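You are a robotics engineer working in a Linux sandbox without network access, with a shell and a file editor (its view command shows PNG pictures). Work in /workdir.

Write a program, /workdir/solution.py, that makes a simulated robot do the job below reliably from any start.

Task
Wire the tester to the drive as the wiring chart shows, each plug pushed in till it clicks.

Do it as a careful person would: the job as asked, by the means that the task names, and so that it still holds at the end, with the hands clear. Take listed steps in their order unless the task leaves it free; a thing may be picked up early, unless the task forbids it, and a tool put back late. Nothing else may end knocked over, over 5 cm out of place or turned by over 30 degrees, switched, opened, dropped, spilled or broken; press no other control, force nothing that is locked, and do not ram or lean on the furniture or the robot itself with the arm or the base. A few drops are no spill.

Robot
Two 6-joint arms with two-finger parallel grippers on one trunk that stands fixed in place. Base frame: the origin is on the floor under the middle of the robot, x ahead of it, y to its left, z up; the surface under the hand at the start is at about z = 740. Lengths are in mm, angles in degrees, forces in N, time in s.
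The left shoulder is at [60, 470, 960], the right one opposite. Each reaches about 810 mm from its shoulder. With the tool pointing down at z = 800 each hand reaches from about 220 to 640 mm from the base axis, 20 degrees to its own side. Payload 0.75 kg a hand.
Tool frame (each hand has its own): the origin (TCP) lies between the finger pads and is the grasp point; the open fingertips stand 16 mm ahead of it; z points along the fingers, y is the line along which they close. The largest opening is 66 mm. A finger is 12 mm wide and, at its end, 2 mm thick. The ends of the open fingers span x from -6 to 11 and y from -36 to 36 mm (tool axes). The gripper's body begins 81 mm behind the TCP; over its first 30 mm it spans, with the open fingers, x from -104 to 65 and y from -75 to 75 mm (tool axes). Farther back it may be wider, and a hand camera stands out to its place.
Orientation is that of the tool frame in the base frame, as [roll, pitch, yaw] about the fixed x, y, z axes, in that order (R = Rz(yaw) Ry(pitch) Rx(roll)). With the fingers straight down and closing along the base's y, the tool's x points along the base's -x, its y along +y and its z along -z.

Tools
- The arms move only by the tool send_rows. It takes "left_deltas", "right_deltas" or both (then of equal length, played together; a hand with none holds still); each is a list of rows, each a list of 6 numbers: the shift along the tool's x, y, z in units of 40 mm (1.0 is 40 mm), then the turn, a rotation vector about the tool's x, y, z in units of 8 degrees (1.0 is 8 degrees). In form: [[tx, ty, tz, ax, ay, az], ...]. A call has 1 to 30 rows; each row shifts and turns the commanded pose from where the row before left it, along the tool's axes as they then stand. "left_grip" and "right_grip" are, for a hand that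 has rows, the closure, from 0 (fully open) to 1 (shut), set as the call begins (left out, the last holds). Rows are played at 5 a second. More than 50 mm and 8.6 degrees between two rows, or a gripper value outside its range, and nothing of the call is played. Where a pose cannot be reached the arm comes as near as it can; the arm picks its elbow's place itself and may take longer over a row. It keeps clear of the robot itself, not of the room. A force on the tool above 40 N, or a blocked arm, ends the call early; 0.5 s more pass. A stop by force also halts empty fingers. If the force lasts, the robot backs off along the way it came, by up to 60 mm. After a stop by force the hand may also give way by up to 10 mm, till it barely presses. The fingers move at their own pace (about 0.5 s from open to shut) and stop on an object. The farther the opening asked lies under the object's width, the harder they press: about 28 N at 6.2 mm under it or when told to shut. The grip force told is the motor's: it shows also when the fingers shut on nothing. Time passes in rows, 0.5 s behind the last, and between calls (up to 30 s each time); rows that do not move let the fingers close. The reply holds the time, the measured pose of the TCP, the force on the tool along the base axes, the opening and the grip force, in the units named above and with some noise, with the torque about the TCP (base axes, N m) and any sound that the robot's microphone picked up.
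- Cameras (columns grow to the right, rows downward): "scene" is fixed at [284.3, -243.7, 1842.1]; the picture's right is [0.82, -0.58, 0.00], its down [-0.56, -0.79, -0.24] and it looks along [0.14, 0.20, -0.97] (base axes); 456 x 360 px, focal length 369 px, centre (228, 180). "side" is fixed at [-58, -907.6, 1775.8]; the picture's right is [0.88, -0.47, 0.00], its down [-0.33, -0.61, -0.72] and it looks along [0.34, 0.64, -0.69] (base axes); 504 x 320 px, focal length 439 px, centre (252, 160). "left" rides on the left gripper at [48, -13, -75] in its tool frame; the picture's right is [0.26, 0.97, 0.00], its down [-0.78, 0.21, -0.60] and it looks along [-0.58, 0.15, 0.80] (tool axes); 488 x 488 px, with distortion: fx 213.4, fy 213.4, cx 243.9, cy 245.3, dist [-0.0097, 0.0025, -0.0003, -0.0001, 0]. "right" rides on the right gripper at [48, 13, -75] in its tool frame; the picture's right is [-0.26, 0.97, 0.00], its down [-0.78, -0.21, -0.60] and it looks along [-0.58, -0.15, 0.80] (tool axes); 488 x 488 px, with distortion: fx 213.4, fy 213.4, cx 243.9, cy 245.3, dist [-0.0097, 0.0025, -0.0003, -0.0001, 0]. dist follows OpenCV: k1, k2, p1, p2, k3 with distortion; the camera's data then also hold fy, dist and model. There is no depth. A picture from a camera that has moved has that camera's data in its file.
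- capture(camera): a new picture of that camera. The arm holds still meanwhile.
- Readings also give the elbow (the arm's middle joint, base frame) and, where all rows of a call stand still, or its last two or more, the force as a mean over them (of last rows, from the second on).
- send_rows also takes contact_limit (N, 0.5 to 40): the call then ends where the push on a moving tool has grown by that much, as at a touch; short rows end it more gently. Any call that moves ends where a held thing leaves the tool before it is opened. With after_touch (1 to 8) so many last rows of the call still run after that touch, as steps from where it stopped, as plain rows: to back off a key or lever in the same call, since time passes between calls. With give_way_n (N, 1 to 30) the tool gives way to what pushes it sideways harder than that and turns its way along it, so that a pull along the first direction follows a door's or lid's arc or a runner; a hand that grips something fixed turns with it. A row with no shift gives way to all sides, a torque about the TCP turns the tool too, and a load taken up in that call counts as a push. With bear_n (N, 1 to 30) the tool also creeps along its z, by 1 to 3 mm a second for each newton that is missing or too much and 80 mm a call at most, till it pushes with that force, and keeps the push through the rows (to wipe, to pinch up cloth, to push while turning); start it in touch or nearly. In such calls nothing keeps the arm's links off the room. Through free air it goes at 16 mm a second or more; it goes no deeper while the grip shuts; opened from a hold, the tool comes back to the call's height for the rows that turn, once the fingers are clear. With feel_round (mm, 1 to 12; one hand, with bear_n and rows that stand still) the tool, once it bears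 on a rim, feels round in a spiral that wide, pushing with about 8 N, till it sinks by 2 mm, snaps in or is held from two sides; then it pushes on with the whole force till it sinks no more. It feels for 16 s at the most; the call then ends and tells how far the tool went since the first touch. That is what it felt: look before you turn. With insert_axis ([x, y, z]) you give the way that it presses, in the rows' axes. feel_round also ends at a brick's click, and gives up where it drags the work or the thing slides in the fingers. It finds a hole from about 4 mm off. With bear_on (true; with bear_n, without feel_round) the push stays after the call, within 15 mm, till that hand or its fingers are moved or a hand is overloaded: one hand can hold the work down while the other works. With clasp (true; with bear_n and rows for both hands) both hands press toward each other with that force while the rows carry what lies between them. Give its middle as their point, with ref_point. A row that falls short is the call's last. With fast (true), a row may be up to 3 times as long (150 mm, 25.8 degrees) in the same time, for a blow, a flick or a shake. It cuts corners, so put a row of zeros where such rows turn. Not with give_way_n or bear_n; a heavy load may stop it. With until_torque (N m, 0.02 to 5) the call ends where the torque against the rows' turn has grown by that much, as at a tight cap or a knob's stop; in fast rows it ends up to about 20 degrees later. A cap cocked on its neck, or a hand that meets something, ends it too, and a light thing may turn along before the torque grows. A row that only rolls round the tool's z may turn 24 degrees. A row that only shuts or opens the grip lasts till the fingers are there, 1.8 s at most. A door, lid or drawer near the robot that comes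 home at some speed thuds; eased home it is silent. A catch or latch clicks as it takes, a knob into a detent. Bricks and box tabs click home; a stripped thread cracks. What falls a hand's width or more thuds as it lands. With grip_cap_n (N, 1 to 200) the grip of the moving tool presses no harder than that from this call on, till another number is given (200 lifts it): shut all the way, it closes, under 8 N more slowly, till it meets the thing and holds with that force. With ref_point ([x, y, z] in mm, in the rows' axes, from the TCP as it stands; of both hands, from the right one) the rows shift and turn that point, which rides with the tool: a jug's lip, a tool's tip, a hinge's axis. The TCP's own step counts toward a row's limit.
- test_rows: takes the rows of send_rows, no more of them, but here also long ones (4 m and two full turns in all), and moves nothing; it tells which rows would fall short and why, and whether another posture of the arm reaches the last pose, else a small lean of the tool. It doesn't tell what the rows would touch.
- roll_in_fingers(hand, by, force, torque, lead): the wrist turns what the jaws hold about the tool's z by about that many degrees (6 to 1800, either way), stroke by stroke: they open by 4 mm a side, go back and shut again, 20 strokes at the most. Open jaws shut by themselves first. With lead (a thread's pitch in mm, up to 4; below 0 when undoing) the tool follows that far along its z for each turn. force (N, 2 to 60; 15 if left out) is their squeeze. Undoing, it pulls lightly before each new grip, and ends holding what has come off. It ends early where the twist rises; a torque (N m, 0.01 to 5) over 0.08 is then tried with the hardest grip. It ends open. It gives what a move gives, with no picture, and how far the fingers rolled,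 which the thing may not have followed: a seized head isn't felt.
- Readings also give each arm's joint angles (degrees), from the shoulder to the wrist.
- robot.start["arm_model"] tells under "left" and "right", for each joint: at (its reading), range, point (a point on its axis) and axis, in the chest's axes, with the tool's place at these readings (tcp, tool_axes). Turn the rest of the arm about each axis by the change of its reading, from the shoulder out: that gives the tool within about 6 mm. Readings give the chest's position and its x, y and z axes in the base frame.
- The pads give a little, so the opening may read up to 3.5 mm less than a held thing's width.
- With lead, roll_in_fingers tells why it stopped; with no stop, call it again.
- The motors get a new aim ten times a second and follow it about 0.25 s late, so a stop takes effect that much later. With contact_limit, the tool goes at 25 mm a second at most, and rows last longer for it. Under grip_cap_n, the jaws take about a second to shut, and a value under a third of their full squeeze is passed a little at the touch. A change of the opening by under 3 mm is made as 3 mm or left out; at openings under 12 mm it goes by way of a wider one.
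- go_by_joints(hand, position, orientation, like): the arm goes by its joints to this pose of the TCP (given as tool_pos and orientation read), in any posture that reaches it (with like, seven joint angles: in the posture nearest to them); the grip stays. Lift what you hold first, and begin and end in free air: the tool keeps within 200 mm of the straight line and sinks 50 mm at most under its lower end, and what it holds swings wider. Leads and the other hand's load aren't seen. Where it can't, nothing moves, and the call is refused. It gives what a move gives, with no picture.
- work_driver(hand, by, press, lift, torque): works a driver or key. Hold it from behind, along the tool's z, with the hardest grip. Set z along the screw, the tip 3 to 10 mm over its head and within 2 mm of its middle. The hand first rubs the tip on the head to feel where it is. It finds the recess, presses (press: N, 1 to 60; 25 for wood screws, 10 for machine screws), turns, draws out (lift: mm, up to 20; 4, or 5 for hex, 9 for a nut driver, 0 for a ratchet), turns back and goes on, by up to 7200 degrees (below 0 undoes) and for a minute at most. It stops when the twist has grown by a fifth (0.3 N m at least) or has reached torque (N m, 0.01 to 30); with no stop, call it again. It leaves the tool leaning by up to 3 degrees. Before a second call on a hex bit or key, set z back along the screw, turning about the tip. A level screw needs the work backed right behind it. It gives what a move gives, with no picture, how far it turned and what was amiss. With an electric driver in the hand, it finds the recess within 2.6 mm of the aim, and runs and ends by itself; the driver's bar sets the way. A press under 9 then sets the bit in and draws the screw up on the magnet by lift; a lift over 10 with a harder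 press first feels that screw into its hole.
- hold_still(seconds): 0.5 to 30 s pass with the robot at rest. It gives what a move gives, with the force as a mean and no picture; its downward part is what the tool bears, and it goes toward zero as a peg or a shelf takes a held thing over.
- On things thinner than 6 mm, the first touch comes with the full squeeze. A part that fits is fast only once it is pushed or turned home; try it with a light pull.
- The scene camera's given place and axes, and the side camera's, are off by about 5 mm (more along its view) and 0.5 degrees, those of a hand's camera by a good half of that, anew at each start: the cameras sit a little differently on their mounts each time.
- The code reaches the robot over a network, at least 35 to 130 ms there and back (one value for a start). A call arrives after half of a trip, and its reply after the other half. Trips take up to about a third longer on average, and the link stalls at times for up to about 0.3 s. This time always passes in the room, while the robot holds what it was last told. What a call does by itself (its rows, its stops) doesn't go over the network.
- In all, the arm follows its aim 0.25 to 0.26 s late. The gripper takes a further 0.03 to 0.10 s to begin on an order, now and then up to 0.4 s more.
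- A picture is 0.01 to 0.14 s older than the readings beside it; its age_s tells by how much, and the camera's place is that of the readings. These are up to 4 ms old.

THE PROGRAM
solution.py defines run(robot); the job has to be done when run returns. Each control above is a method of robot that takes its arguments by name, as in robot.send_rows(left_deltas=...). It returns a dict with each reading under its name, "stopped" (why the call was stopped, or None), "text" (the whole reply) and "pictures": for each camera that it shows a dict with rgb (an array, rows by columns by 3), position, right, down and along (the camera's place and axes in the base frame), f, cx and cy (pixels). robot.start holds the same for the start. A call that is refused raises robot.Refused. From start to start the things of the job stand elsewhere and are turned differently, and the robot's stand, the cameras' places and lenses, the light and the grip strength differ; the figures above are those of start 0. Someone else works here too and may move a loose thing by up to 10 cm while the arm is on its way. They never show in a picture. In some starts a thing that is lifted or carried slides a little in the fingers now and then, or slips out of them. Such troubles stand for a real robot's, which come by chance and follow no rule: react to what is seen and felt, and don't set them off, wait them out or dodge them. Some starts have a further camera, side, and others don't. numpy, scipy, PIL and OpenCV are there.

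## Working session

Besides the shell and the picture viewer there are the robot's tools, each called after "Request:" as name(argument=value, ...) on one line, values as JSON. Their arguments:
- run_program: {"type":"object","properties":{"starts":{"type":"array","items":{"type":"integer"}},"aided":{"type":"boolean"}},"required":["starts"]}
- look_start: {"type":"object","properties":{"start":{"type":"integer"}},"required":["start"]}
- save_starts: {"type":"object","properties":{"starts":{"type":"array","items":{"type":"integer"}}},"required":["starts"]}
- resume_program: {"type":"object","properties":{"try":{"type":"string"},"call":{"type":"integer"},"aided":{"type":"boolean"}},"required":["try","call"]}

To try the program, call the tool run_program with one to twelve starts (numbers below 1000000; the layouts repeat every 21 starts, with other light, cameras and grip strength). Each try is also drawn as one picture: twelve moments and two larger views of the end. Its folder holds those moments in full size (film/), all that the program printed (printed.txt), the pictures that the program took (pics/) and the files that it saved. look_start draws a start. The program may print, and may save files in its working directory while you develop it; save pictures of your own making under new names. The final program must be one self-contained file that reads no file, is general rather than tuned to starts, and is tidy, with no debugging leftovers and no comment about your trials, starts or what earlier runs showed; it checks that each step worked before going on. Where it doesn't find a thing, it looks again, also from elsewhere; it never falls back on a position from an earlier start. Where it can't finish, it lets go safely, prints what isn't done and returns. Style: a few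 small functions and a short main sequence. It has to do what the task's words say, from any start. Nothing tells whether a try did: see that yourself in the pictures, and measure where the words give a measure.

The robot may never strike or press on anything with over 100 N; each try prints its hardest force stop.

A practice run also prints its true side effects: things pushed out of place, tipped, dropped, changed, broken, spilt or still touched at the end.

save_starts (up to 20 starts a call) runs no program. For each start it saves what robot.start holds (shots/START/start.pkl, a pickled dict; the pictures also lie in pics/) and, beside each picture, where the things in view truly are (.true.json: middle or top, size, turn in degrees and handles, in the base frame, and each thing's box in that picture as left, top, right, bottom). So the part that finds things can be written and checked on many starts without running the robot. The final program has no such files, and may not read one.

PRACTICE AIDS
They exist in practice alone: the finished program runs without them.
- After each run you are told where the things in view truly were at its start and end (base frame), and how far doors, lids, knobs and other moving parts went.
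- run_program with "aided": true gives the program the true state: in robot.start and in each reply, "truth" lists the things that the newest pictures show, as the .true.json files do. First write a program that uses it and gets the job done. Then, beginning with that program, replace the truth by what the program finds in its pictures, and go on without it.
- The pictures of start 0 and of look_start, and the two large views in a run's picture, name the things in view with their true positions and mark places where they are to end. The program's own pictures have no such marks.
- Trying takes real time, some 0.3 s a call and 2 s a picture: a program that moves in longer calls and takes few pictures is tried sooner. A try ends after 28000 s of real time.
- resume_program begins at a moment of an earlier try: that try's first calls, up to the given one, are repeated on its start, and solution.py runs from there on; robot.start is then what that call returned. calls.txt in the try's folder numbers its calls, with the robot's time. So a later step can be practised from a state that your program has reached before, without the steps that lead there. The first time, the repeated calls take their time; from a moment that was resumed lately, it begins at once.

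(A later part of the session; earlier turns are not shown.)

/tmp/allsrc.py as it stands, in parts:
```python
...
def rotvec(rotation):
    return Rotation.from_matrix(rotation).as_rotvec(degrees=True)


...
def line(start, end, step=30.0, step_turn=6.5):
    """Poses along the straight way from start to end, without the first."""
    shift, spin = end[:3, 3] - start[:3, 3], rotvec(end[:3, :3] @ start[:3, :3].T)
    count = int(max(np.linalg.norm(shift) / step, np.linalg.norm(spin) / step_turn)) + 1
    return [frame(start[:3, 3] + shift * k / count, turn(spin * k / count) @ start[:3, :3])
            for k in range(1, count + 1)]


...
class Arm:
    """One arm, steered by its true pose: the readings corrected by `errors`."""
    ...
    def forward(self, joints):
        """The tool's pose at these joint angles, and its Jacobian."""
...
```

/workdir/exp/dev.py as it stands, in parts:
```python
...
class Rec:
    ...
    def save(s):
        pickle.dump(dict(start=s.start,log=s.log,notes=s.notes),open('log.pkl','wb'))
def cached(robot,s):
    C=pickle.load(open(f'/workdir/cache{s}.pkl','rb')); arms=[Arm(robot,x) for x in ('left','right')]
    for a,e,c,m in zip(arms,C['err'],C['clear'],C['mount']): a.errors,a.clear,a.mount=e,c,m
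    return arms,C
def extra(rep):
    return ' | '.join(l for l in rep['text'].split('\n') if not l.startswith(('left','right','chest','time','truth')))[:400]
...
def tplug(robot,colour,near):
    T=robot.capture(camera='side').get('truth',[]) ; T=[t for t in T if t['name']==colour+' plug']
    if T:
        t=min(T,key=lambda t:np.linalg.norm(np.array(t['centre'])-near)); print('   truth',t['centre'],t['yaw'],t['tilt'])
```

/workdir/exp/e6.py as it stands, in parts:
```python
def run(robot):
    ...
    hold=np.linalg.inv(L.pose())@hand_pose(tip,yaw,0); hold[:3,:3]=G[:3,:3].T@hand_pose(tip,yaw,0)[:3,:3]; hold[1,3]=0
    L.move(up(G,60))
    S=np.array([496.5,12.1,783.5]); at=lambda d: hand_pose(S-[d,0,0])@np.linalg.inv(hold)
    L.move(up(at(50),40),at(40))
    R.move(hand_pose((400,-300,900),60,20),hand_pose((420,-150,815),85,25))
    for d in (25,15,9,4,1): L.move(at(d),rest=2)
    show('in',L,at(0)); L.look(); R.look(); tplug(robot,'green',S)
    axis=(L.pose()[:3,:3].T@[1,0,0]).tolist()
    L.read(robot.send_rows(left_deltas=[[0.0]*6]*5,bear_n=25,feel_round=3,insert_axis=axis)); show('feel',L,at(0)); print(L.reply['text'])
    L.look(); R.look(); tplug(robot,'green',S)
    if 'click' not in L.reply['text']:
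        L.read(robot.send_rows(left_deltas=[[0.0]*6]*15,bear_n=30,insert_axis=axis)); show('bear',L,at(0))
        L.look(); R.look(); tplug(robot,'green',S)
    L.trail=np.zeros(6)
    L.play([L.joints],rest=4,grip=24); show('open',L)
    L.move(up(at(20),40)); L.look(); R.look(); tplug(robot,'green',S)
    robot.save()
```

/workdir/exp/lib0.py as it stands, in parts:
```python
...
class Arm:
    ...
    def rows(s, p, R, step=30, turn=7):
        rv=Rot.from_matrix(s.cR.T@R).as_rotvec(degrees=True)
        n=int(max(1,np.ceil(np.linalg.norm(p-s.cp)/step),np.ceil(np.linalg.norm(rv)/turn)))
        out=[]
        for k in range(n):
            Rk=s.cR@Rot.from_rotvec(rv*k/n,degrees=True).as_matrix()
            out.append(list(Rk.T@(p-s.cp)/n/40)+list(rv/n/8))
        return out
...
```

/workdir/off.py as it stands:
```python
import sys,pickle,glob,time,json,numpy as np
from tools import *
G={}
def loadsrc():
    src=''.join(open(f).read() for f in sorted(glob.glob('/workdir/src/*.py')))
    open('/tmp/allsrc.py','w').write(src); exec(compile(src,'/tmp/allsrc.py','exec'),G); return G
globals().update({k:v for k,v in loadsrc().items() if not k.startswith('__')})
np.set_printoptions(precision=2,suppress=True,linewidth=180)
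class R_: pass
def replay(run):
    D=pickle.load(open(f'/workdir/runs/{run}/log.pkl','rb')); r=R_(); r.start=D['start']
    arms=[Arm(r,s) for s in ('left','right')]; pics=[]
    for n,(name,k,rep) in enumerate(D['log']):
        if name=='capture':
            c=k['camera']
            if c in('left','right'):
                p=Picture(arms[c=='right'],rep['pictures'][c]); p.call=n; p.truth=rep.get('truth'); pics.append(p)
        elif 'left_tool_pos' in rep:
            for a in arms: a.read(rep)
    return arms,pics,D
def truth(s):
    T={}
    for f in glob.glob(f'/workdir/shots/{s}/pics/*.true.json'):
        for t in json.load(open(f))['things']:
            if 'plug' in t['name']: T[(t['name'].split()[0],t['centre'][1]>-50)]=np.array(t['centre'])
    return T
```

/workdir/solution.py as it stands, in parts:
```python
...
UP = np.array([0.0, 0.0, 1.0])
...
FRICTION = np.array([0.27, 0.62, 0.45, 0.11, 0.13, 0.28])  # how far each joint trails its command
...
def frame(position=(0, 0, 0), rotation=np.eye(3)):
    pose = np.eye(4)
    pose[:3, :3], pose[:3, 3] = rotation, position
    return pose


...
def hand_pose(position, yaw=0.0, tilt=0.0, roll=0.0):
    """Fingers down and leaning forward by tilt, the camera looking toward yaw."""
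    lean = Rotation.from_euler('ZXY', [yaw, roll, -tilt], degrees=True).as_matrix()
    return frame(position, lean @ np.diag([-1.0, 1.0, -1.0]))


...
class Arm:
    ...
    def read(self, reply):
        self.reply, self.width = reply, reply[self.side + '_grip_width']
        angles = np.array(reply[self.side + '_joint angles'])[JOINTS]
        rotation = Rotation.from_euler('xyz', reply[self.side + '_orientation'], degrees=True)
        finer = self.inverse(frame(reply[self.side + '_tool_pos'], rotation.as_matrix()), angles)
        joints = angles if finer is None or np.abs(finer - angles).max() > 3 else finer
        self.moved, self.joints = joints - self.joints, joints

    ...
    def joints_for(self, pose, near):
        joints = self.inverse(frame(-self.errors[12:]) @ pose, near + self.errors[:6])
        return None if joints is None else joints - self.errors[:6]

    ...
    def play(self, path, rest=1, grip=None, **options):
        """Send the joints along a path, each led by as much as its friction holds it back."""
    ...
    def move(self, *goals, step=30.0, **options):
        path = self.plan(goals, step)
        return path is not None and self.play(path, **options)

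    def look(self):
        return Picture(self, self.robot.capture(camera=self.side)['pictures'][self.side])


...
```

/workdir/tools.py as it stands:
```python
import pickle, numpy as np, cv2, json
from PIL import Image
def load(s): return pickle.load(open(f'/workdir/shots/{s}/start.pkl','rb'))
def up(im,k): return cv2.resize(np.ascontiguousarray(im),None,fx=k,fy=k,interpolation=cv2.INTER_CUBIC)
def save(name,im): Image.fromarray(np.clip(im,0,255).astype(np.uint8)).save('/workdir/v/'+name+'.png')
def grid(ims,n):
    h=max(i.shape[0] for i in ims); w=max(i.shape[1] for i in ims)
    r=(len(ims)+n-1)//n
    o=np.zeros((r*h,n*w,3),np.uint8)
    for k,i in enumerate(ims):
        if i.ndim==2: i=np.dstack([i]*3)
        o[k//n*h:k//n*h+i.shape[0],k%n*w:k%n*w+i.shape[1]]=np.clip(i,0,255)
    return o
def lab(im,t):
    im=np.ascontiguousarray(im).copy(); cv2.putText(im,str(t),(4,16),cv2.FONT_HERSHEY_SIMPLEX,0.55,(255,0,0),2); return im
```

```bash
cd /workdir; cat > /tmp/a.py <<'EOF'
from off import *
arms,pics,D=replay('011_start1')
for nm,k,r in D['log']:
    if r.get('stopped'): print(r['stopped'],r['left_ft_force'],len(k['left_deltas']))
a=arms[0]; Kh=np.array([1.2,3.5,3,0.8,1.0,0.5])
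g=[n for n in D['notes'][:40]]
q0=g[0][7]; P,J=a.forward(q0); J=J.copy(); J[:3]*=180/np.pi/1000; r=P[:3,2]*0.015
def lag(F):
    F=np.array(F); d=J.T@np.r_[F,np.cross(r,F)]/Kh; T=a.forward(q0+d)[0]
    return d[0].round(1),np.linalg.norm(T[:3,3]-P[:3,3]).round(1),np.linalg.norm(rotvec(T[:3,:3]@P[:3,:3].T)).round(1)
print([lag(F) for F in ([14.2,6.2,-5.9],[17.7,5.2,3.7],[18,5.7,-2.7],[18.9,7.4,5.8],[19.1,7.6,6.3])])
print(sorted([lag(n[6]) for n in g])[:8])
print([r['text'] for nm,k,r in D['log'] if r.get('stopped')][1])
EOF
./py /tmp/a.py 2>&1 | grep -v -i warn | sed 's/np.float64//g'
```

```text
stopped in row 9 (left hand): the arm was blocked (hand on something outside); the commanded pose is now the measured one [-3.0, 3.4, 0.5] 11
stopped in row 3 (left hand): the arm was blocked (hand on something outside); the commanded pose is now the measured one [-1.7, 3.5, 0.1] 7
stopped in row 6 (left hand): the arm was blocked (hand on something outside); the commanded pose is now the measured one [-1.9, 3.0, 0.3] 10
stopped in row 4 (left hand): the arm was blocked (hand on something outside); the commanded pose is now the measured one [-3.6, 5.5, 0.6] 9
stopped in row 7 (left hand): the arm was blocked (hand on something outside); the commanded pose is now the measured one [-1.9, 5.0, 0.6] 11
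[((-7.4), (84.5), (8.3)), ((-8.3), (96.2), (8.5)), ((-8.6), (96.8), (8.9)), ((-9.5), (111.6), (10.0)), ((-9.7), (113.6), (10.2))]
[((-6.9), (76.6), (6.5)), ((-6.9), (84.7), (7.1)), ((-6.7), (77.6), (7.0)), ((-6.6), (73.5), (6.2)), ((-6.1), (72.1), (6.3)), ((-6.0), (69.3), (5.8)), ((-5.7), (64.6), (6.1)), ((-5.6), (66.2), (5.4))]
time: 20.1
left_tool_pos: [483.8, 34.2, 828.7]
left_orientation: [-178.2, 45.4, -177.3]
left_ft_force: [-1.7, 3.5, 0.1]
left_mean force: [-14.89, -8.95, -6.35]
left_ft_torque: [-0.08, -0.05, -0.12]
left_grip_width: 0.0
left_finger_force: 26.4
left_joint angles: [57.2, 47.1, 0.0, 73.3, -55.6, 46.6, 94.4]
left_elbow: [201.1, 250.8, 1121.2]
right_tool_pos: [296.8, -403.8, 1000.6]
right_orientation: [-178.6, 1.1, -178.3]
right_ft_force: [2.0, 1.0, 1.1]
right_mean force: [2.0, 0.1, 0.59]
right_ft_torque: [0.0, 0.08, 0.03]
right_grip_width: 0.0
right_finger_force: 25.7
right_joint angles: [16.9, -20.7, 0.0, 122.5, -1.7, 77.5, 15.6]
right_elbow: [12.2, -485.1, 1261.9]
left joints allow a turn about the tool's z of: [270.0, -80.0]
chest position: [0.0, -0.1, 960.1]
chest axes: [[1.0, 0.0, 0.0], [0.0, 1.0, 0.0], [0.0, 0.0, 1.0]]
stops so far: 2
stopped in row 3 (left hand): the arm was blocked (hand on something outside); the commanded pose is now the measured one
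```

```bash
cd /workdir; ./py -c "
import pickle,numpy as np
C=pickle.load(open('cache1.pkl','rb')); print(C.keys()); print(np.round(C['sockets'],1) if 'sockets' in C else C)" ; cat > exp/e8.py <<'EOF'
STIFF=np.array([1.33,4.5,4.1,1.0,1.45,0.5])
def strain(a,point,F):
    P,J=a.forward(a.joints+a.errors[:6]); r=(point-P[:3,3])/1000
    return (J[:3].T@F*180/np.pi/1000+J[3:].T@np.cross(r,F))/STIFF
def command(a,c0,c1,rest=3,**o):
    n=int(np.abs(c1-c0).max()/1.0)+1; last=a.forward(c0)[0]; rows=[]
    for k in range(1,n+1):
        pose=a.forward(c0+(c1-c0)*k/n)[0]; ch=np.linalg.inv(last)@pose; last=pose
        rows.append(np.r_[ch[:3,3]/40,rotvec(ch[:3,:3])/8].tolist())
    a.read(a.robot.send_rows(**{a.side+'_deltas':rows+[[0.0]*6]*rest},**o))
    return a.joints if a.reply['stopped'] else c1
up=lambda T,h: frame(T[:3,3]+h*UP,T[:3,:3])
def job(robot,a,colour,c,yaw,S,tilt=20):
    ax=np.array([np.cos(np.radians(yaw)),np.sin(np.radians(yaw)),0]); tip=np.array(c)+28.5*ax
    G=hand_pose(tip-31*ax,yaw,tilt); G[:3,3]-=11*G[:3,2]
    print(colour,a.side,a.move(up(G,120),up(G,45)))
    a.move(up(G,22),grip=26)
    for h in (10,2,-1): a.move(up(G,h),rest=2)
    a.play([a.joints],rest=4,grip=0)
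    hold=np.linalg.inv(a.pose())@hand_pose(tip,yaw,0); hold[:3,:3]=G[:3,:3].T@hand_pose(tip,yaw,0)[:3,:3]; hold[1,3]=0
    a.move(up(G,80))
    S=np.array(S); at=lambda d: hand_pose(S-[d,0,0])@np.linalg.inv(hold)
    print(a.move(up(at(50),40),at(40)))
    for d in (25,15,9,4,1,-2): a.move(at(d),rest=2)
    def rep(tag):
        T=a.pose()@hold; print(tag,'tip',T[:3,3]-S,rotvec(T[:3,:3]@hand_pose(S)[:3,:3].T),'F',np.array(a.reply[a.side+'_mean force']),extra(a.reply)[:100])
    rep('in'); c=a.joints+a.trail*FRICTION; X=np.array([1.0,0,0])
    for F in (2,4,6,8,10,12,14,16,18,20,22,24,26,28,30):
        T=a.pose()@hold; goal=hand_pose(T[:3,3]+0.5*X)@np.linalg.inv(hold)
        s=strain(a,T[:3,3],F*X)
        if abs(s[0])>6.3: s=strain(a,T[:3,3],F*X+(abs(s[0])-6.3)/abs(strain(a,T[:3,3],np.array([0,1.0,0]))[0])*np.array([0,-a.sign,0]))
        c=command(a,c,a.joints_for(goal,a.joints)+a.trail*FRICTION+s); rep(F)
        if 'click' in a.reply['text'] or a.reply['stopped']: break
    tplug(robot,colour,S)
    c=command(a,c,a.joints); rep('unload'); a.trail=np.zeros(6)
    a.play([a.joints],rest=4,grip=24)
    a.move(up(at(0),15),up(at(20),60)); a.look(); tplug(robot,colour,S)
    a.move(hand_pose((300,a.sign*400,1000)))
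def run(robot):
    robot=Rec(robot)
    (L,R),C=cached(robot,1)
    for a in (L,R): a.move(hand_pose((300,a.sign*400,1000)))
    job(robot,R,'green',[471,-422,747.6],-91,min(C['sockets'],key=lambda s:abs(s[1]+411)))
    job(robot,L,'purple',[366,197,747.6],87,[496.5,12.1,783.5])
    robot.save()
EOF
cat src/*.py exp/dev.py exp/e8.py > solution.py
```

```text
dict_keys(['err', 'clear', 'mount', 'sockets'])
[[ 496.5   54.3  783.6]
 [ 496.5  -30.1  783.4]
 [ 496.6  -71.9  783.3]
 [ 497.1 -114.2  783.1]
 [ 496.8 -285.1  783.1]
 [ 496.7 -327.   783.1]
 [ 496.9 -369.2  782.8]
 [ 497.  -411.3  782.5]
 [ 496.9 -453.6  782.4]]
```

Request:
run_program(starts=[1], aided=true)

```text
start 1: the program crashed; ended at 62 s after 28 calls; force stops 5, the hardest at 55 N; side effects: none; picture: runs/012_start1/film.png
truly, at the start (base frame, mm): black lead middle [225.0, -228.0, 743.0]; black plug middle [208.0, 79.0, 747.0], turned -176.0 degrees; black plug middle [242.0, -535.0, 747.0], turned -176.0 degrees; purple lead middle [339.0, -109.0, 743.0]; purple plug middle [366.0, 197.0, 747.0], turned 177.0 degrees; purple plug middle [316.0, -416.0, 747.0], turned -5.0 degrees; orange lead middle [373.0, -279.0, 744.0]; orange plug middle [470.0, 3.0, 752.0], turned 136.0 degrees; orange plug middle [355.0, -584.0, 747.0], turned 0.0 degrees; yellow lead middle [402.0, -249.0, 743.0]; yellow plug middle [410.0, 59.0, 747.0], turned 179.0 degrees; yellow plug middle [394.0, -556.0, 747.0], turned -2.0 degrees; green lead middle [471.0, -114.0, 743.0]; green plug middle [471.0, 193.0, 747.0], turned -179.0 degrees; green plug middle [471.0, -422.0, 747.0], turned -1.0 degrees
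truly, at the end (base frame, mm): black lead middle [225.0, -228.0, 743.0]; black plug middle [208.0, 79.0, 747.0], turned -176.0 degrees; black plug middle [242.0, -535.0, 747.0], turned -176.0 degrees; purple lead middle [339.0, -109.0, 743.0]; purple plug middle [366.0, 197.0, 747.0], turned 177.0 degrees; purple plug middle [316.0, -416.0, 747.0], turned -5.0 degrees; orange lead middle [373.0, -279.0, 744.0]; orange plug middle [470.0, 3.0, 752.0], turned 136.0 degrees; orange plug middle [355.0, -584.0, 747.0], turned 0.0 degrees; yellow lead middle [402.0, -249.0, 743.0]; yellow plug middle [410.0, 59.0, 747.0], turned 179.0 degrees; yellow plug middle [394.0, -556.0, 747.0], turned -2.0 degrees; green lead middle [471.0, -114.0, 743.0]; green plug middle [471.0, 193.0, 747.0], turned -179.0 degrees; green plug middle [471.0, -422.0, 747.0], turned -1.0 degrees; wiring chart middle [768.0, -147.0, 913.0], turned -90.0 degrees
green right False
True
in tip [ 2.8 -0.8  0.3] [-0.  -0.3  0.2] F [-7.6 -0.8  1.6] stops so far: 5, the hardest at 55 N
2 tip [ 7.5 -0.3  2.9] [-0.  -0.5  0.1] F [-7.7 -0.7  0.3] stops so far: 5, the hardest at 55 N
4 tip [15.4 -0.3  7.9] [ 0.3 -1.2 -0.1] F [-7.8 -0.   1. ] stops so far: 5, the hardest at 55 N
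6 tip [27.7 -1.  14.7] [-0.  -1.8  0.1] F [-8.3 -1.   0.4] stops so far: 5, the hardest at 55 N
8 tip [43.5 -2.3 25.5] [ 0.3 -2.7 -0.2] F [-8.7 -0.9 -0.4] stops so far: 5, the hardest at 55 N
10 tip [61.6 -3.6 38.3] [ 0.6 -3.1 -0.4] F [-8.8 -0.1 -0.4] stops so far: 5, the hardest at 55 N
12 tip [82.9 -4.7 53.6] [ 0.5 -3.5 -0.1] F [-9.2  0.  -0.8] stops so far: 5, the hardest at 55 N
14 tip [106.3  -9.   70. ] [ 0.3 -3.8 -0.4] F [-9.8 -0.3 -1.2] stops so far: 5, the hardest at 55 N
16 tip [131.4 -13.7  88.9] [ 0.4 -4.7 -0.5] F [-10.6  -0.5  -1.9] stops so far: 5, the hardest at 55 N
18 tip [157.3 -19.2 108.3] [ 0.2 -4.9 -0.6] F [-11.7  -0.4  -2.5] stops so far: 5, the hardest at 55 N
20 tip [183.2 -25.3 127.7] [ 0.2 -4.9 -0.5] F [-13.5  -0.2  -3.3] stops so far: 5, the hardest at 55 N
22 tip [211.5 -31.6 147.5] [ 0.3 -5.6 -0.4] F [-16.5  -0.1  -4.9] stops so far: 5, the hardest at 55 N
24 tip [239.  -38.3 166.8] [ 0.1 -5.7 -0.6] F [-19.5  -0.2  -6.4] stops so far: 5, the hardest at 55 N
Traceback (most recent call last):
  File "solution.py", line 396, in run
    job(robot,R,'green',[471,-422,747.6],-91,min(C['sockets'],key=lambda s:abs(s[1]+411)))
    ~~~^^^^^^^^^^^^^^^^^^^^^^^^^^^^^^^^^^^^^^^^^^^^^^^^^^^^^^^^^^^^^^^^^^^^^^^^^^^^^^^^^^^
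  File "solution.py", line 385, in job
    c=command(a,c,a.joints_for(goal,a.joints)+a.trail*FRICTION+s); rep(F)
                  ~~~~~~~~~~~~~~~~~~~~~~~~~~~^~~~~~~~~~~~~~~~~
TypeError: unsupported operand type(s) for +: 'NoneType' and 'float'
```

```bash
cd /workdir; cat > /tmp/a.py <<'EOF'
from off import *
r=R_(); r.start=load(1); L,R=[Arm(r,s) for s in ('left','right')]
print(L.limits.T,R.limits.T); print(R.pivots,R.axes,R.zero)
def walk(a,goals):
    q=a.joints; s=a.pose()
    for g in goals:
        for p in line(s,g):
            q=a.joints_for(p,q)
            if q is None: return None
        s=g
    return q
for tilt in (0,10,20,30):
    print(tilt,'pick',walk(R,[hand_pose((300,-400,1000)),hand_pose((471,-419,880),-91,tilt),hand_pose((471,-419,757),-91,tilt)]))
    for x,y in ((450,-450),(450,-300),(530,-400)): print('   ins',x,y,walk(R,[hand_pose((300,-400,1000)),hand_pose((x,y,794),0,tilt)]))
EOF
./py /tmp/a.py
```

```text
[[-175. -104.    2. -175. -105. -175.]
 [ 175.   70.  178.  175.  126.  175.]] [[-175. -104.    2. -175. -105. -175.]
 [ 175.   70.  178.  175.  126.  175.]]
[[  60.  -470.1  912.1]
 [  60.  -470.1  960.1]
 [ 104.8 -461.8 1262.5]
 [ 300.  -425.9 1287.4]
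 [ 397.6 -407.9 1299.9]
 [ 395.8 -408.5 1195.1]] [[ 0.    0.    1.  ]
 [-0.18  0.98  0.  ]
 [-0.18  0.98  0.  ]
 [ 0.98  0.18  0.12]
 [-0.18  0.98 -0.  ]
 [-0.02 -0.01 -1.  ]] [10.44 -2.66 85.51 -0.15 98.18 10.27]
0 pick [  7.07  32.93 105.01   0.08  42.05  97.97]
   ins 450 -450 [  2.94  24.81 110.6    0.01  44.63   2.89]
   ins 450 -300 [ 23.55  29.59 101.65   0.03  48.79  23.48]
   ins 530 -400 [ 8.47 37.   87.53  0.02 55.51  8.42]
10 pick [ 11.75  34.14 103.36 -13.65  45.54 112.56]
   ins 450 -450 [  3.23  20.74 118.97  -1.09  30.36   4.08]
   ins 450 -300 [ 25.56  25.67 109.82  -7.33  35.74  31.14]
   ins 530 -400 [ 9.14 32.17 97.53 -2.41 40.5  10.79]
20 pick [ 16.14  36.48 101.   -24.68  51.33 124.14]
   ins 450 -450 [  3.56  18.03 126.78  -4.58  15.32   7.73]
   ins 450 -300 [ 27.85  23.09 117.25 -23.42  23.63  48.02]
   ins 530 -400 [  9.89  28.71 106.47  -7.86  25.34  16.37]
30 pick [ 20.07  39.83  97.98 -33.08  58.58 132.69]
   ins 450 -450 [  3.96  17.1  133.83  66.97  -2.15 -63.56]
   ins 450 -300 [ 30.36  22.13 123.77 -62.92  16.46  88.8 ]
   ins 530 -400 [ 10.71  26.86 114.31 -29.93  10.71  38.76]
```

```bash
cd /workdir; python3 - <<'EOF'
s=open('exp/e8.py').read()
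s=s.replace("print(colour,a.side,a.move(up(G,120),up(G,45)))","assert a.move(up(G,120),up(G,45),grip=26)").replace("print(a.move(up(at(50),40),at(40)))","assert a.move(up(at(50),40),at(40))")
s=s.replace("job(robot,R,'green',[471,-422,747.6],-91,min(C['sockets'],key=lambda s:abs(s[1]+411)))","job(robot,R,'purple',[316,-416,747.6],-95,min(C['sockets'],key=lambda s:abs(s[1]+369)),10)")
s=s.replace("job(robot,L,'purple',[366,197,747.6],87,[496.5,12.1,783.5])","job(robot,L,'green',[471,193,747.6],91,[496.5,12.1,783.5])")
s=s.replace("if 'click' in a.reply['text'] or a.reply['stopped']: break","if 'click' in a.reply['text'] or a.reply['stopped'] or ((a.pose()@hold)[0,3]-S[0])>18: break")
open('exp/e8.py','w').write(s)
EOF
cat src/*.py exp/dev.py exp/e8.py > solution.py
```

```text
(no output)
```

Request:
run_program(starts=[1], aided=true)

```text
start 1: the program crashed; ended at 91 s after 61 calls; force stops 2, the hardest at 40 N; side effects: green lead a is still touched; picture: runs/013_start1/film.png
truly, at the start (base frame, mm): black lead middle [225.0, -228.0, 743.0]; black plug middle [208.0, 79.0, 747.0], turned -176.0 degrees; black plug middle [242.0, -535.0, 747.0], turned -176.0 degrees; purple lead middle [339.0, -109.0, 743.0]; purple plug middle [366.0, 197.0, 747.0], turned 177.0 degrees; purple plug middle [316.0, -416.0, 747.0], turned -5.0 degrees; orange lead middle [373.0, -279.0, 744.0]; orange plug middle [470.0, 3.0, 752.0], turned 136.0 degrees; orange plug middle [355.0, -584.0, 747.0], turned 0.0 degrees; yellow lead middle [402.0, -249.0, 743.0]; yellow plug middle [410.0, 59.0, 747.0], turned 179.0 degrees; yellow plug middle [394.0, -556.0, 747.0], turned -2.0 degrees; green lead middle [471.0, -114.0, 743.0]; green plug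 middle [471.0, 193.0, 747.0], turned -179.0 degrees; green plug middle [471.0, -422.0, 747.0], turned -1.0 degrees
truly, at the end (base frame, mm): black lead middle [225.0, -228.0, 743.0]; black plug middle [208.0, 79.0, 747.0], turned -176.0 degrees; black plug middle [242.0, -535.0, 747.0], turned -176.0 degrees; purple lead middle [355.0, -125.0, 744.0]; purple plug middle [364.0, 177.0, 748.0], turned -173.0 degrees; purple plug middle [466.0, -363.0, 753.0], turned 100.0 degrees; orange lead middle [370.0, -278.0, 744.0]; orange plug middle [459.0, 8.0, 752.0], turned -38.0 degrees; orange plug middle [354.0, -584.0, 748.0], turned -175.0 degrees; yellow lead middle [402.0, -249.0, 743.0]; yellow plug middle [411.0, 59.0, 748.0], turned 172.0 degrees; yellow plug middle [394.0, -556.0, 748.0], turned -2.0 degrees; green lead middle [455.0, -126.0, 751.0]; green plug middle [477.0, 12.0, 785.0], turned 89.0 degrees; green plug middle [467.0, -409.0, 749.0], turned 122.0 degrees; wiring chart middle [768.0, -147.0, 913.0], turned -90.0 degrees
0.1  0.3  0.5] F [-29.6  -0.2   4.9] 
24 tip [ 2.8  0.1 -1.3] [-0.1 -0.4  0.2] F [-30.5  -0.5   5. ] 
26 tip [ 2.6  0.1 -1.4] [-0.2 -0.2  0.2] F [-39.3  -3.9   1.4] stops so far: 1, the hardest at 40 N | stopped in row 3 (right hand): the force on the tool passed i
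   truth [466.0, -368.0, 782.0] 82.0 89
unload tip [ 2.7  0.  -1.4] [-0.2 -0.3  0.3] F [1.4 0.3 0.4] stops so far: 1, the hardest at 40 N
   truth [467.0, -372.0, 753.0] 90.0 92
in tip [ 1.7 -1.1 -0.1] [-0.1 -0.1 -0.2] F [-7.6  8.8  2.8] stops so far: 1, the hardest at 40 N
2 tip [ 2.6 -1.1 -0.1] [-0.1 -0.1 -0.4] F [-9.8  9.6  2.7] stops so far: 1, the hardest at 40 N
4 tip [ 3.8 -1.2 -0. ] [-0.  -0.  -0.1] F [-16.3  14.5   2.8] stops so far: 1, the hardest at 40 N
6 tip [ 5.4 -0.9 -0.1] [-0.1  0.1 -0.4] F [-14.2   9.9   1.9] stops so far: 1, the hardest at 40 N
8 tip [ 6.1 -1.3 -0.2] [-0.2 -0.  -0.4] F [-14.4   7.4   1.9] stops so far: 1, the hardest at 40 N
10 tip [ 6.5 -1.3 -0.2] [-0.2 -0.1 -0.5] F [-20.   11.7   1.2] stops so far: 1, the hardest at 40 N
12 tip [ 7.1 -1.2 -0.3] [-0.3 -0.1 -0.5] F [-17.6   6.4   1.1] stops so far: 1, the hardest at 40 N
14 tip [ 7.7 -1.2 -0.3] [-0.4 -0.1 -0.3] F [-18.4   5.    1.6] stops so far: 1, the hardest at 40 N
16 tip [ 8.  -1.3 -0.3] [-0.4 -0.1 -0.3] F [-24.3  10.1   1.6] stops so far: 1, the hardest at 40 N
18 tip [12.1 -1.2 -0.4] [-0.6 -0.3 -0.3] F [-22.4   5.3   1.5] heard: snap | stops so far: 1, the hardest at 40 N
20 tip [12.3 -1.4 -0.5] [-0.3 -0.1 -0.4] F [-33.8  18.    2. ] stops so far: 1, the hardest at 40 N
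Traceback (most recent call last):
  File "solution.py", line 397, in run
    job(robot,L,'green',[471,193,747.6],91,[496.5,12.1,783.5])
    ~~~^^^^^^^^^^^^^^^^^^^^^^^^^^^^^^^^^^^^^^^^^^^^^^^^^^^^^^^
  File "solution.py", line 385, in job
    c=command(a,c,a.joints_for(goal,a.joints)+a.trail*FRICTION+s); rep(F)
                                                                   ~~~^^^
  File "solution.py", line 379, in rep
    T=a.pose()@hold; print(tag,'tip',T[:3,3]-S,rotvec(T[:3,:3]@hand_pose(S)[:3,:3].T),'F',np.array(a.reply[a.side+'_mean force']),extra(a.reply)[:100])
                                                                                                   ~~~~~~~^^^^^^^^^^^^^^^^^^^^^^
KeyError: 'left_mean force'
```

```bash
cd /workdir; head -18 runs/013_start1/printed.txt | cut -c1-110; cat > /tmp/a.py <<'EOF'
from off import *
import PIL.Image as I
print(sorted(glob.glob('runs/013_start1/pics/*.png')))
im=np.array(I.open(sorted(glob.glob('runs/013_start1/pics/*right.png'))[-1]))[::-1,::-1,:3]
save('a',up(im[80:380,100:400],2.5))
EOF
./py /tmp/a.py
```

```text
in tip [-0.7  0.2 -1.3] [0.  0.5 0.1] F [-11.4  -1.3   3. ] 
2 tip [-0.6  0.2 -1.4] [-0.1  0.5  0.2] F [-10.6  -0.5   4.8] 
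4 tip [-0.6  0.1 -1.4] [-0.2  0.4  0.1] F [-9.4  0.7  4.4] 
6 tip [-0.5  0.2 -1.5] [-0.2  0.4  0.1] F [-13.7   0.2   5.9] 
8 tip [-0.5  0.2 -1.6] [-0.4  0.4  0.2] F [-15.6  -0.3   5. ] 
10 tip [-0.4  0.1 -1.7] [-0.3  0.4  0.2] F [-22.4  -1.4   6.2] 
12 tip [-0.4  0.1 -1.7] [-0.3  0.4  0.2] F [-21.9  -0.3   5.6] 
14 tip [-0.4  0.1 -2.1] [-0.3  0.3  0.2] F [-20.7   0.7   7. ] 
16 tip [-0.3 -0.1 -2.2] [-0.2  0.3 -0. ] F [-24.4  -0.1   7.2] 
18 tip [-0.3 -0.1 -2.3] [-0.2  0.3 -0. ] F [-30.1  -0.7   4.4] 
20 tip [-0.2  0.2 -2.3] [-0.2  0.3  0.4] F [-29.7  -0.5   5. ] 
22 tip [ 0.2  0.  -2.3] [-0.1  0.3  0.5] F [-29.6  -0.2   4.9] 
24 tip [ 2.8  0.1 -1.3] [-0.1 -0.4  0.2] F [-30.5  -0.5   5. ] 
26 tip [ 2.6  0.1 -1.4] [-0.2 -0.2  0.2] F [-39.3  -3.9   1.4] stops so far: 1, the hardest at 40 N | stopped 
   truth [466.0, -368.0, 782.0] 82.0 89
unload tip [ 2.7  0.  -1.4] [-0.2 -0.3  0.3] F [1.4 0.3 0.4] stops so far: 1, the hardest at 40 N
   truth [467.0, -372.0, 753.0] 90.0 92
in tip [ 1.7 -1.1 -0.1] [-0.1 -0.1 -0.2] F [-7.6  8.8  2.8] stops so far: 1, the hardest at 40 N
['runs/013_start1/pics/000_left.png', 'runs/013_start1/pics/000_right.png', 'runs/013_start1/pics/000_scene.png', 'runs/013_start1/pics/000_side.png', 'runs/013_start1/pics/038_side.png', 'runs/013_start1/pics/043_right.png', 'runs/013_start1/pics/044_side.png']
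```

View /workdir/v/a.png

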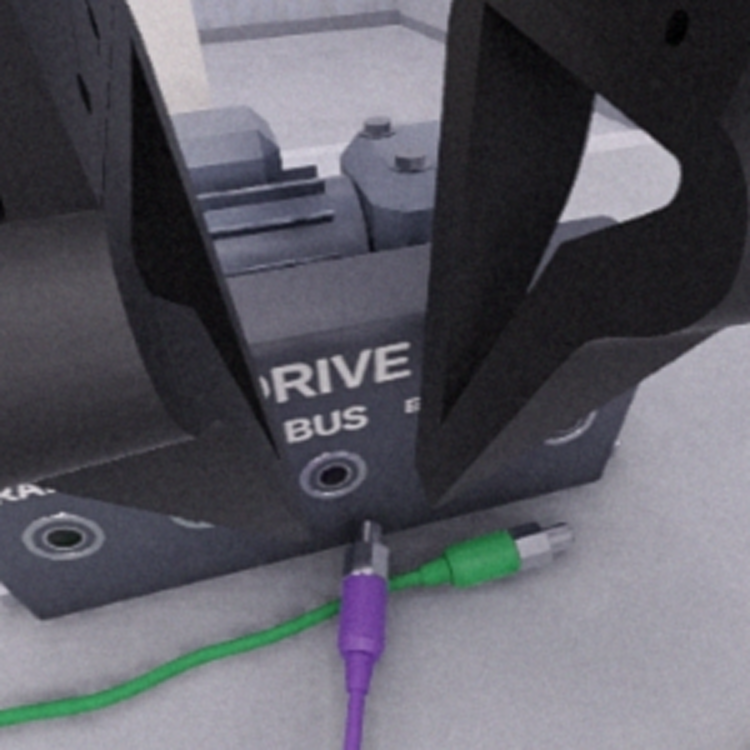

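```bash
cd /workdir; python3 - <<'EOF'
s=open('exp/e8.py').read()
s=s[:s.index('def job')]
s+='''
def job(robot,a,colour,c,yaw,S,tilt=20):
    ax=np.array([np.cos(np.radians(yaw)),np.sin(np.radians(yaw)),0]); tip=np.array(c)+28.5*ax
    G=hand_pose(tip-31*ax,yaw,tilt); G[:3,3]-=11*G[:3,2]
    assert a.move(up(G,120),up(G,45),grip=26)
    a.move(up(G,22),grip=26); a.look()
    for h in (10,2,-1): a.move(up(G,h),rest=2)
    a.play([a.joints],rest=4,grip=0); a.look()
    hold=np.linalg.inv(a.pose())@hand_pose(tip,yaw,0); hold[:3,:3]=G[:3,:3].T@hand_pose(tip,yaw,0)[:3,:3]; hold[1,3]=0
    a.move(up(G,80))
    S=np.array(S); at=lambda d,y=0,z=0: hand_pose(S+[-d,y,z])@np.linalg.inv(hold)
    assert a.move(up(at(50),40),at(40))
    X=np.array([1.0,0,0]); tipnow=lambda: (a.pose()@hold)[:3,3]-S; force=lambda: -np.array(a.reply.get(a.side+'_mean force',a.reply[a.side+'_ft_force']))
    def push(c,F,fr):
        T=a.pose()@hold; err=F*X+fr-force()
        return command(a,c,c+strain(a,T[:3,3],err)+a.joints_for(hand_pose(T[:3,3])@np.linalg.inv(hold),a.joints)-a.joints)
    def approach(y,z):
        a.move(at(24,y,z)); log=[]; fr=[]
        for d in (18,13,9,6,3): a.move(at(d,y,z),rest=2); log.append(tipnow()-[-d,y,z]); fr.append(force())
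        robot.notes.append((a.side,log)); free=tipnow(); a.look()
        a.move(at(-1.5,y,z),rest=2)
        return free,np.median(fr,0)
    for y,z in [(0,0),(0,1),(0,2),(0,3),(0,4),(0,-1),(0,-2),(0,-3),(1.5,1),(3,1),(-1.5,1),(-3,1)]:
        free,fr=approach(y,z); t1=tipnow(); c=a.joints+a.trail*FRICTION
        for F in (4,7,8): c=push(c,F,fr)
        print(a.side,(y,z),'free',free,'touch',t1,'push',tipnow(),force()-fr,a.reply['stopped'])
        c=command(a,c,a.joints); a.trail=np.zeros(6); t=tipnow(); a.move(at(6,t[1],t[2]),step=3)
    free,fr=approach(0,8); c=a.joints+a.trail*FRICTION
    for F in range(4,30,2):
        c=push(c,F,fr); print(F,tipnow(),force()-fr)
        if a.reply['stopped']: break
    c=command(a,c,a.joints); a.trail=np.zeros(6); a.move(at(6,0,8),step=3); a.look()
    a.move(at(40,0,0),at(60,0,-30)); a.play([a.joints],rest=4,grip=24)
    a.move(at(60,0,60),hand_pose((300,a.sign*400,1000)))
def run(robot):
    robot=Rec(robot)
    (L,R),C=cached(robot,1)
    for a in (L,R): a.move(hand_pose((300,a.sign*400,1000)))
    try:
        job(robot,R,'purple',[316,-416,747.6],-95,min(C['sockets'],key=lambda s:abs(s[1]+369)),10)
        job(robot,L,'green',[471,193,747.6],91,[496.5,12.1,783.5])
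    finally: robot.save()
'''
open('exp/e9.py','w').write(s)
EOF
cat src/*.py exp/dev.py exp/e9.py > solution.py
```

```text
(no output)
```

Request:
run_program(starts=[1], aided=true)

```text
start 1: the program ran to its end; ended at 490 s after 383 calls; force stops 2, the hardest at 40 N; side effects: none; picture: runs/014_start1/film.png
truly, at the start (base frame, mm): black lead middle [225.0, -228.0, 743.0]; black plug middle [208.0, 79.0, 747.0], turned -176.0 degrees; black plug middle [242.0, -535.0, 747.0], turned -176.0 degrees; purple lead middle [339.0, -109.0, 743.0]; purple plug middle [366.0, 197.0, 747.0], turned 177.0 degrees; purple plug middle [316.0, -416.0, 747.0], turned -5.0 degrees; orange lead middle [373.0, -279.0, 744.0]; orange plug middle [470.0, 3.0, 752.0], turned 136.0 degrees; orange plug middle [355.0, -584.0, 747.0], turned 0.0 degrees; yellow lead middle [402.0, -249.0, 743.0]; yellow plug middle [410.0, 59.0, 747.0], turned 179.0 degrees; yellow plug middle [394.0, -556.0, 747.0], turned -2.0 degrees; green lead middle [471.0, -114.0, 743.0]; green plug middle [471.0, 193.0, 747.0], turned -179.0 degrees; green plug middle [471.0, -422.0, 747.0], turned -1.0 degrees
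truly, at the end (base frame, mm): black lead middle [225.0, -228.0, 743.0]; black plug middle [208.0, 79.0, 747.0], turned -176.0 degrees; black plug middle [242.0, -535.0, 747.0], turned -176.0 degrees; purple lead middle [340.0, -126.0, 744.0]; purple plug middle [365.0, 177.0, 748.0], turned -7.0 degrees; purple plug middle [407.0, -375.0, 751.0], turned -77.0 degrees; orange lead middle [368.0, -278.0, 744.0]; orange plug middle [456.0, 6.0, 754.0], turned 133.0 degrees; orange plug middle [353.0, -584.0, 748.0], turned 1.0 degrees; yellow lead middle [402.0, -248.0, 743.0]; yellow plug middle [411.0, 59.0, 748.0], turned 171.0 degrees; yellow plug middle [394.0, -556.0, 748.0], turned -1.0 degrees; green lead middle [445.0, -115.0, 749.0]; green plug middle [415.0, 7.0, 752.0], turned 62.0 degrees; green plug middle [438.0, -405.0, 748.0], turned -6.0 degrees
7 -0.7] push [ 0.2  0.8 -1.2] [15.2  2.   1. ] None
right (3, 1) free [-1.8  2.9  1.1] touch [0.1 2.9 0.9] push [0.2 3.  0.3] [ 6.2 -0.2  1.2] None
right (-1.5, 1) free [-1.7 -1.1  0.3] touch [ 0.6 -0.9  0.9] push [ 4.9 -1.8  0.7] [ 6.8 -0.8  2.2] None
right (-3, 1) free [-3.5 -3.6  0.8] touch [ 1.2 -1.9  0.7] push [ 5.  -2.1  0.8] [ 7.6 -0.4  2.1] None
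4 [ 0.3 -1.3  5.9] [ 0.7 -1.8 -2.6]
6 [ 0.4 -1.   5.1] [ 3.4 -1.  -3. ]
8 [ 0.6 -1.   4.8] [ 7.6 -0.7 -0.1]
10 [ 0.7 -0.9  4.7] [8.6 0.7 0.4]
12 [ 0.7 -0.8  4.7] [16.7  1.6  1.9]
14 [ 0.7 -1.1  4.7] [14.7  0.2  1.9]
16 [ 0.7 -1.1  4.7] [17.1  0.1  1.3]
18 [ 0.7 -1.1  4.7] [16.5 -0.6  0.5]
20 [ 0.8 -0.9  4.8] [21.7  1.1 -0.3]
22 [ 0.8 -1.1  4.8] [23.9  1.   0.8]
24 [ 0.7 -1.1  4.9] [26.1  0.2  1.4]
26 [ 0.8 -1.   4.8] [24.4 -0.8 -1.2]
28 [ 1.2 -1.1  4.7] [19.2 -2.9 -1.8]
left (0, 0) free [-2.   0.   0.6] touch [ 0.8  0.6 -0.4] push [ 1.   0.3 -0.9] [ 2.3  8.4 -1.4] None
left (0, 1) free [-3.3 -0.1  0.8] touch [1.3 0.2 1.1] push [ 6.7 -1.3  1.6] [12.7 -6.   2. ] None
left (0, 2) free [-2.7 -1.2  1.7] touch [0.6 1.3 1.3] push [ 5.6 -0.5  1.7] [ 1.7  7.  -0.3] None
left (0, 3) free [-1.9 -0.4  3.3] touch [1.  0.5 3.1] push [ 7.5 -1.4  2.3] [4.6 2.7 2.8] None
left (0, 4) free [-2.6 -0.3  4.1] touch [ 1.3 -0.2  3.2] push [ 7.8 -1.2  3.3] [ 19.  -16.6   1.9] stopped in row 5 (left hand): the force on the tool passed its limit at 40 N (the readings are from after the stop); the commanded pose is now the measured one
left (0, -1) free [-2.5 -0.1 -1.8] touch [ 1.1 -1.7 -0.6] push [ 1.1 -2.2 -0.3] [ 4.8  5.6 -0.9] None
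left (0, -2) free [-3.6 -0.9 -3.2] touch [ 0.9 -1.8 -1.7] push [ 0.9 -4.2 -0. ] [-1.2 13.4 -1.3] None
left (0, -3) free [-1.8 -1.6 -3.2] touch [-0.   1.7 -3. ] push [  1.2 -28.1  14.7] [12.2 -8.1  1.4] None
left (1.5, 1) free [-2.9  1.3  1.1] touch [0.9 0.7 0.4] push [  1.  -13.2   8.3] [ 9.5 -2.6  1.3] None
left (3, 1) free [-3.   3.9  1.7] touch [0.9 2.9 1.4] push [  1.1 -17.6   7. ] [4.9 2.7 5.8] None
left (-1.5, 1) free [-2.4 -2.1  0.5] touch [ 1.2 -1.4  0.8] push [ 1.2 -6.9  2.1] [ 1.9  9.1 -0.6] None
left (-3, 1) free [-3.6 -3.4  0. ] touch [ 1.  -3.8  0.9] push [  1.  -10.1   3.8] [ 1.3  9.3 -1. ] None
4 [1.1 0.5 7.6] [ 4.3 -0.6 -0.9]
6 [1.1 0.5 7.6] [6.3 0.  0.3]
8 [1.1 0.4 7.5] [-4.4 17.5 -1.4]
10 [  1.4 -15.8  12.2] [3.3 7.5 5.6]
12 [  1.4 -26.3  23.2] [ 20.4 -12.    0.8]
14 [  1.3 -22.5  22.3] [10.6  4.7 -0.9]
16 [  1.6 -22.6  17. ] [-4.9 30.  -0.5]
18 [  1.1 -25.5  18.5] [-11.5  14.    0.6]
```

```bash
cd /workdir; cat runs/014_start1/printed.txt
```

```text
right (0, 0) free [-2.2  0.2 -1. ] touch [-0.4  0.  -0.3] push [ 0.  -0.1 -0.6] [ 8.5  0.3 -2.4] None
right (0, 1) free [-3.3 -0.9  0.5] touch [-0.2 -0.3  0.1] push [ 5.1 -2.   0.8] [9.6 0.3 0.5] None
right (0, 2) free [-2.   0.2  2.1] touch [-0.4  0.1  0.9] push [0.  0.  0.3] [ 5.7  0.  -2.9] None
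right (0, 3) free [-3.1 -0.1  3.5] touch [-0.3  0.5  1.8] push [-0.   0.4  1.6] [ 6.1 -1.  -2.3] None
right (0, 4) free [-4.2  0.6  3.7] touch [-0.2  0.7  4.5] push [-0.   0.6  4.2] [ 8.1 -0.2 -0.7] None
right (0, -1) free [-2.9 -1.9 -0.6] touch [-0.3  1.6 -1.7] push [ 0.   1.6 -2. ] [ 6.3 -1.4  0.4] None
right (0, -2) free [-2.4 -0.1 -1.2] touch [-0.6  1.  -2.4] push [-0.1  1.  -2.6] [ 5.3 -0.9 -1.3] None
right (0, -3) free [-3.4  0.8 -2.8] touch [-0.1  0.8 -4.2] push [ 0.1  0.9 -4.7] [ 7.1 -0.5 -0.3] None
right (1.5, 1) free [-2.7  1.8  0.6] touch [-0.2  0.7 -0.7] push [ 0.2  0.8 -1.2] [15.2  2.   1. ] None
right (3, 1) free [-1.8  2.9  1.1] touch [0.1 2.9 0.9] push [0.2 3.  0.3] [ 6.2 -0.2  1.2] None
right (-1.5, 1) free [-1.7 -1.1  0.3] touch [ 0.6 -0.9  0.9] push [ 4.9 -1.8  0.7] [ 6.8 -0.8  2.2] None
right (-3, 1) free [-3.5 -3.6  0.8] touch [ 1.2 -1.9  0.7] push [ 5.  -2.1  0.8] [ 7.6 -0.4  2.1] None
4 [ 0.3 -1.3  5.9] [ 0.7 -1.8 -2.6]
6 [ 0.4 -1.   5.1] [ 3.4 -1.  -3. ]
8 [ 0.6 -1.   4.8] [ 7.6 -0.7 -0.1]
10 [ 0.7 -0.9  4.7] [8.6 0.7 0.4]
12 [ 0.7 -0.8  4.7] [16.7  1.6  1.9]
14 [ 0.7 -1.1  4.7] [14.7  0.2  1.9]
16 [ 0.7 -1.1  4.7] [17.1  0.1  1.3]
18 [ 0.7 -1.1  4.7] [16.5 -0.6  0.5]
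20 [ 0.8 -0.9  4.8] [21.7  1.1 -0.3]
22 [ 0.8 -1.1  4.8] [23.9  1.   0.8]
24 [ 0.7 -1.1  4.9] [26.1  0.2  1.4]
26 [ 0.8 -1.   4.8] [24.4 -0.8 -1.2]
28 [ 1.2 -1.1  4.7] [19.2 -2.9 -1.8]
left (0, 0) free [-2.   0.   0.6] touch [ 0.8  0.6 -0.4] push [ 1.   0.3 -0.9] [ 2.3  8.4 -1.4] None
left (0, 1) free [-3.3 -0.1  0.8] touch [1.3 0.2 1.1] push [ 6.7 -1.3  1.6] [12.7 -6.   2. ] None
left (0, 2) free [-2.7 -1.2  1.7] touch [0.6 1.3 1.3] push [ 5.6 -0.5  1.7] [ 1.7  7.  -0.3] None
left (0, 3) free [-1.9 -0.4  3.3] touch [1.  0.5 3.1] push [ 7.5 -1.4  2.3] [4.6 2.7 2.8] None
left (0, 4) free [-2.6 -0.3  4.1] touch [ 1.3 -0.2  3.2] push [ 7.8 -1.2  3.3] [ 19.  -16.6   1.9] stopped in row 5 (left hand): the force on the tool passed its limit at 40 N (the readings are from after the stop); the commanded pose is now the measured one
left (0, -1) free [-2.5 -0.1 -1.8] touch [ 1.1 -1.7 -0.6] push [ 1.1 -2.2 -0.3] [ 4.8  5.6 -0.9] None
left (0, -2) free [-3.6 -0.9 -3.2] touch [ 0.9 -1.8 -1.7] push [ 0.9 -4.2 -0. ] [-1.2 13.4 -1.3] None
left (0, -3) free [-1.8 -1.6 -3.2] touch [-0.   1.7 -3. ] push [  1.2 -28.1  14.7] [12.2 -8.1  1.4] None
left (1.5, 1) free [-2.9  1.3  1.1] touch [0.9 0.7 0.4] push [  1.  -13.2   8.3] [ 9.5 -2.6  1.3] None
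left (3, 1) free [-3.   3.9  1.7] touch [0.9 2.9 1.4] push [  1.1 -17.6   7. ] [4.9 2.7 5.8] None
left (-1.5, 1) free [-2.4 -2.1  0.5] touch [ 1.2 -1.4  0.8] push [ 1.2 -6.9  2.1] [ 1.9  9.1 -0.6] None
left (-3, 1) free [-3.6 -3.4  0. ] touch [ 1.  -3.8  0.9] push [  1.  -10.1   3.8] [ 1.3  9.3 -1. ] None
4 [1.1 0.5 7.6] [ 4.3 -0.6 -0.9]
6 [1.1 0.5 7.6] [6.3 0.  0.3]
8 [1.1 0.4 7.5] [-4.4 17.5 -1.4]
10 [  1.4 -15.8  12.2] [3.3 7.5 5.6]
12 [  1.4 -26.3  23.2] [ 20.4 -12.    0.8]
14 [  1.3 -22.5  22.3] [10.6  4.7 -0.9]
16 [  1.6 -22.6  17. ] [-4.9 30.  -0.5]
18 [  1.1 -25.5  18.5] [-11.5  14.    0.6]
```

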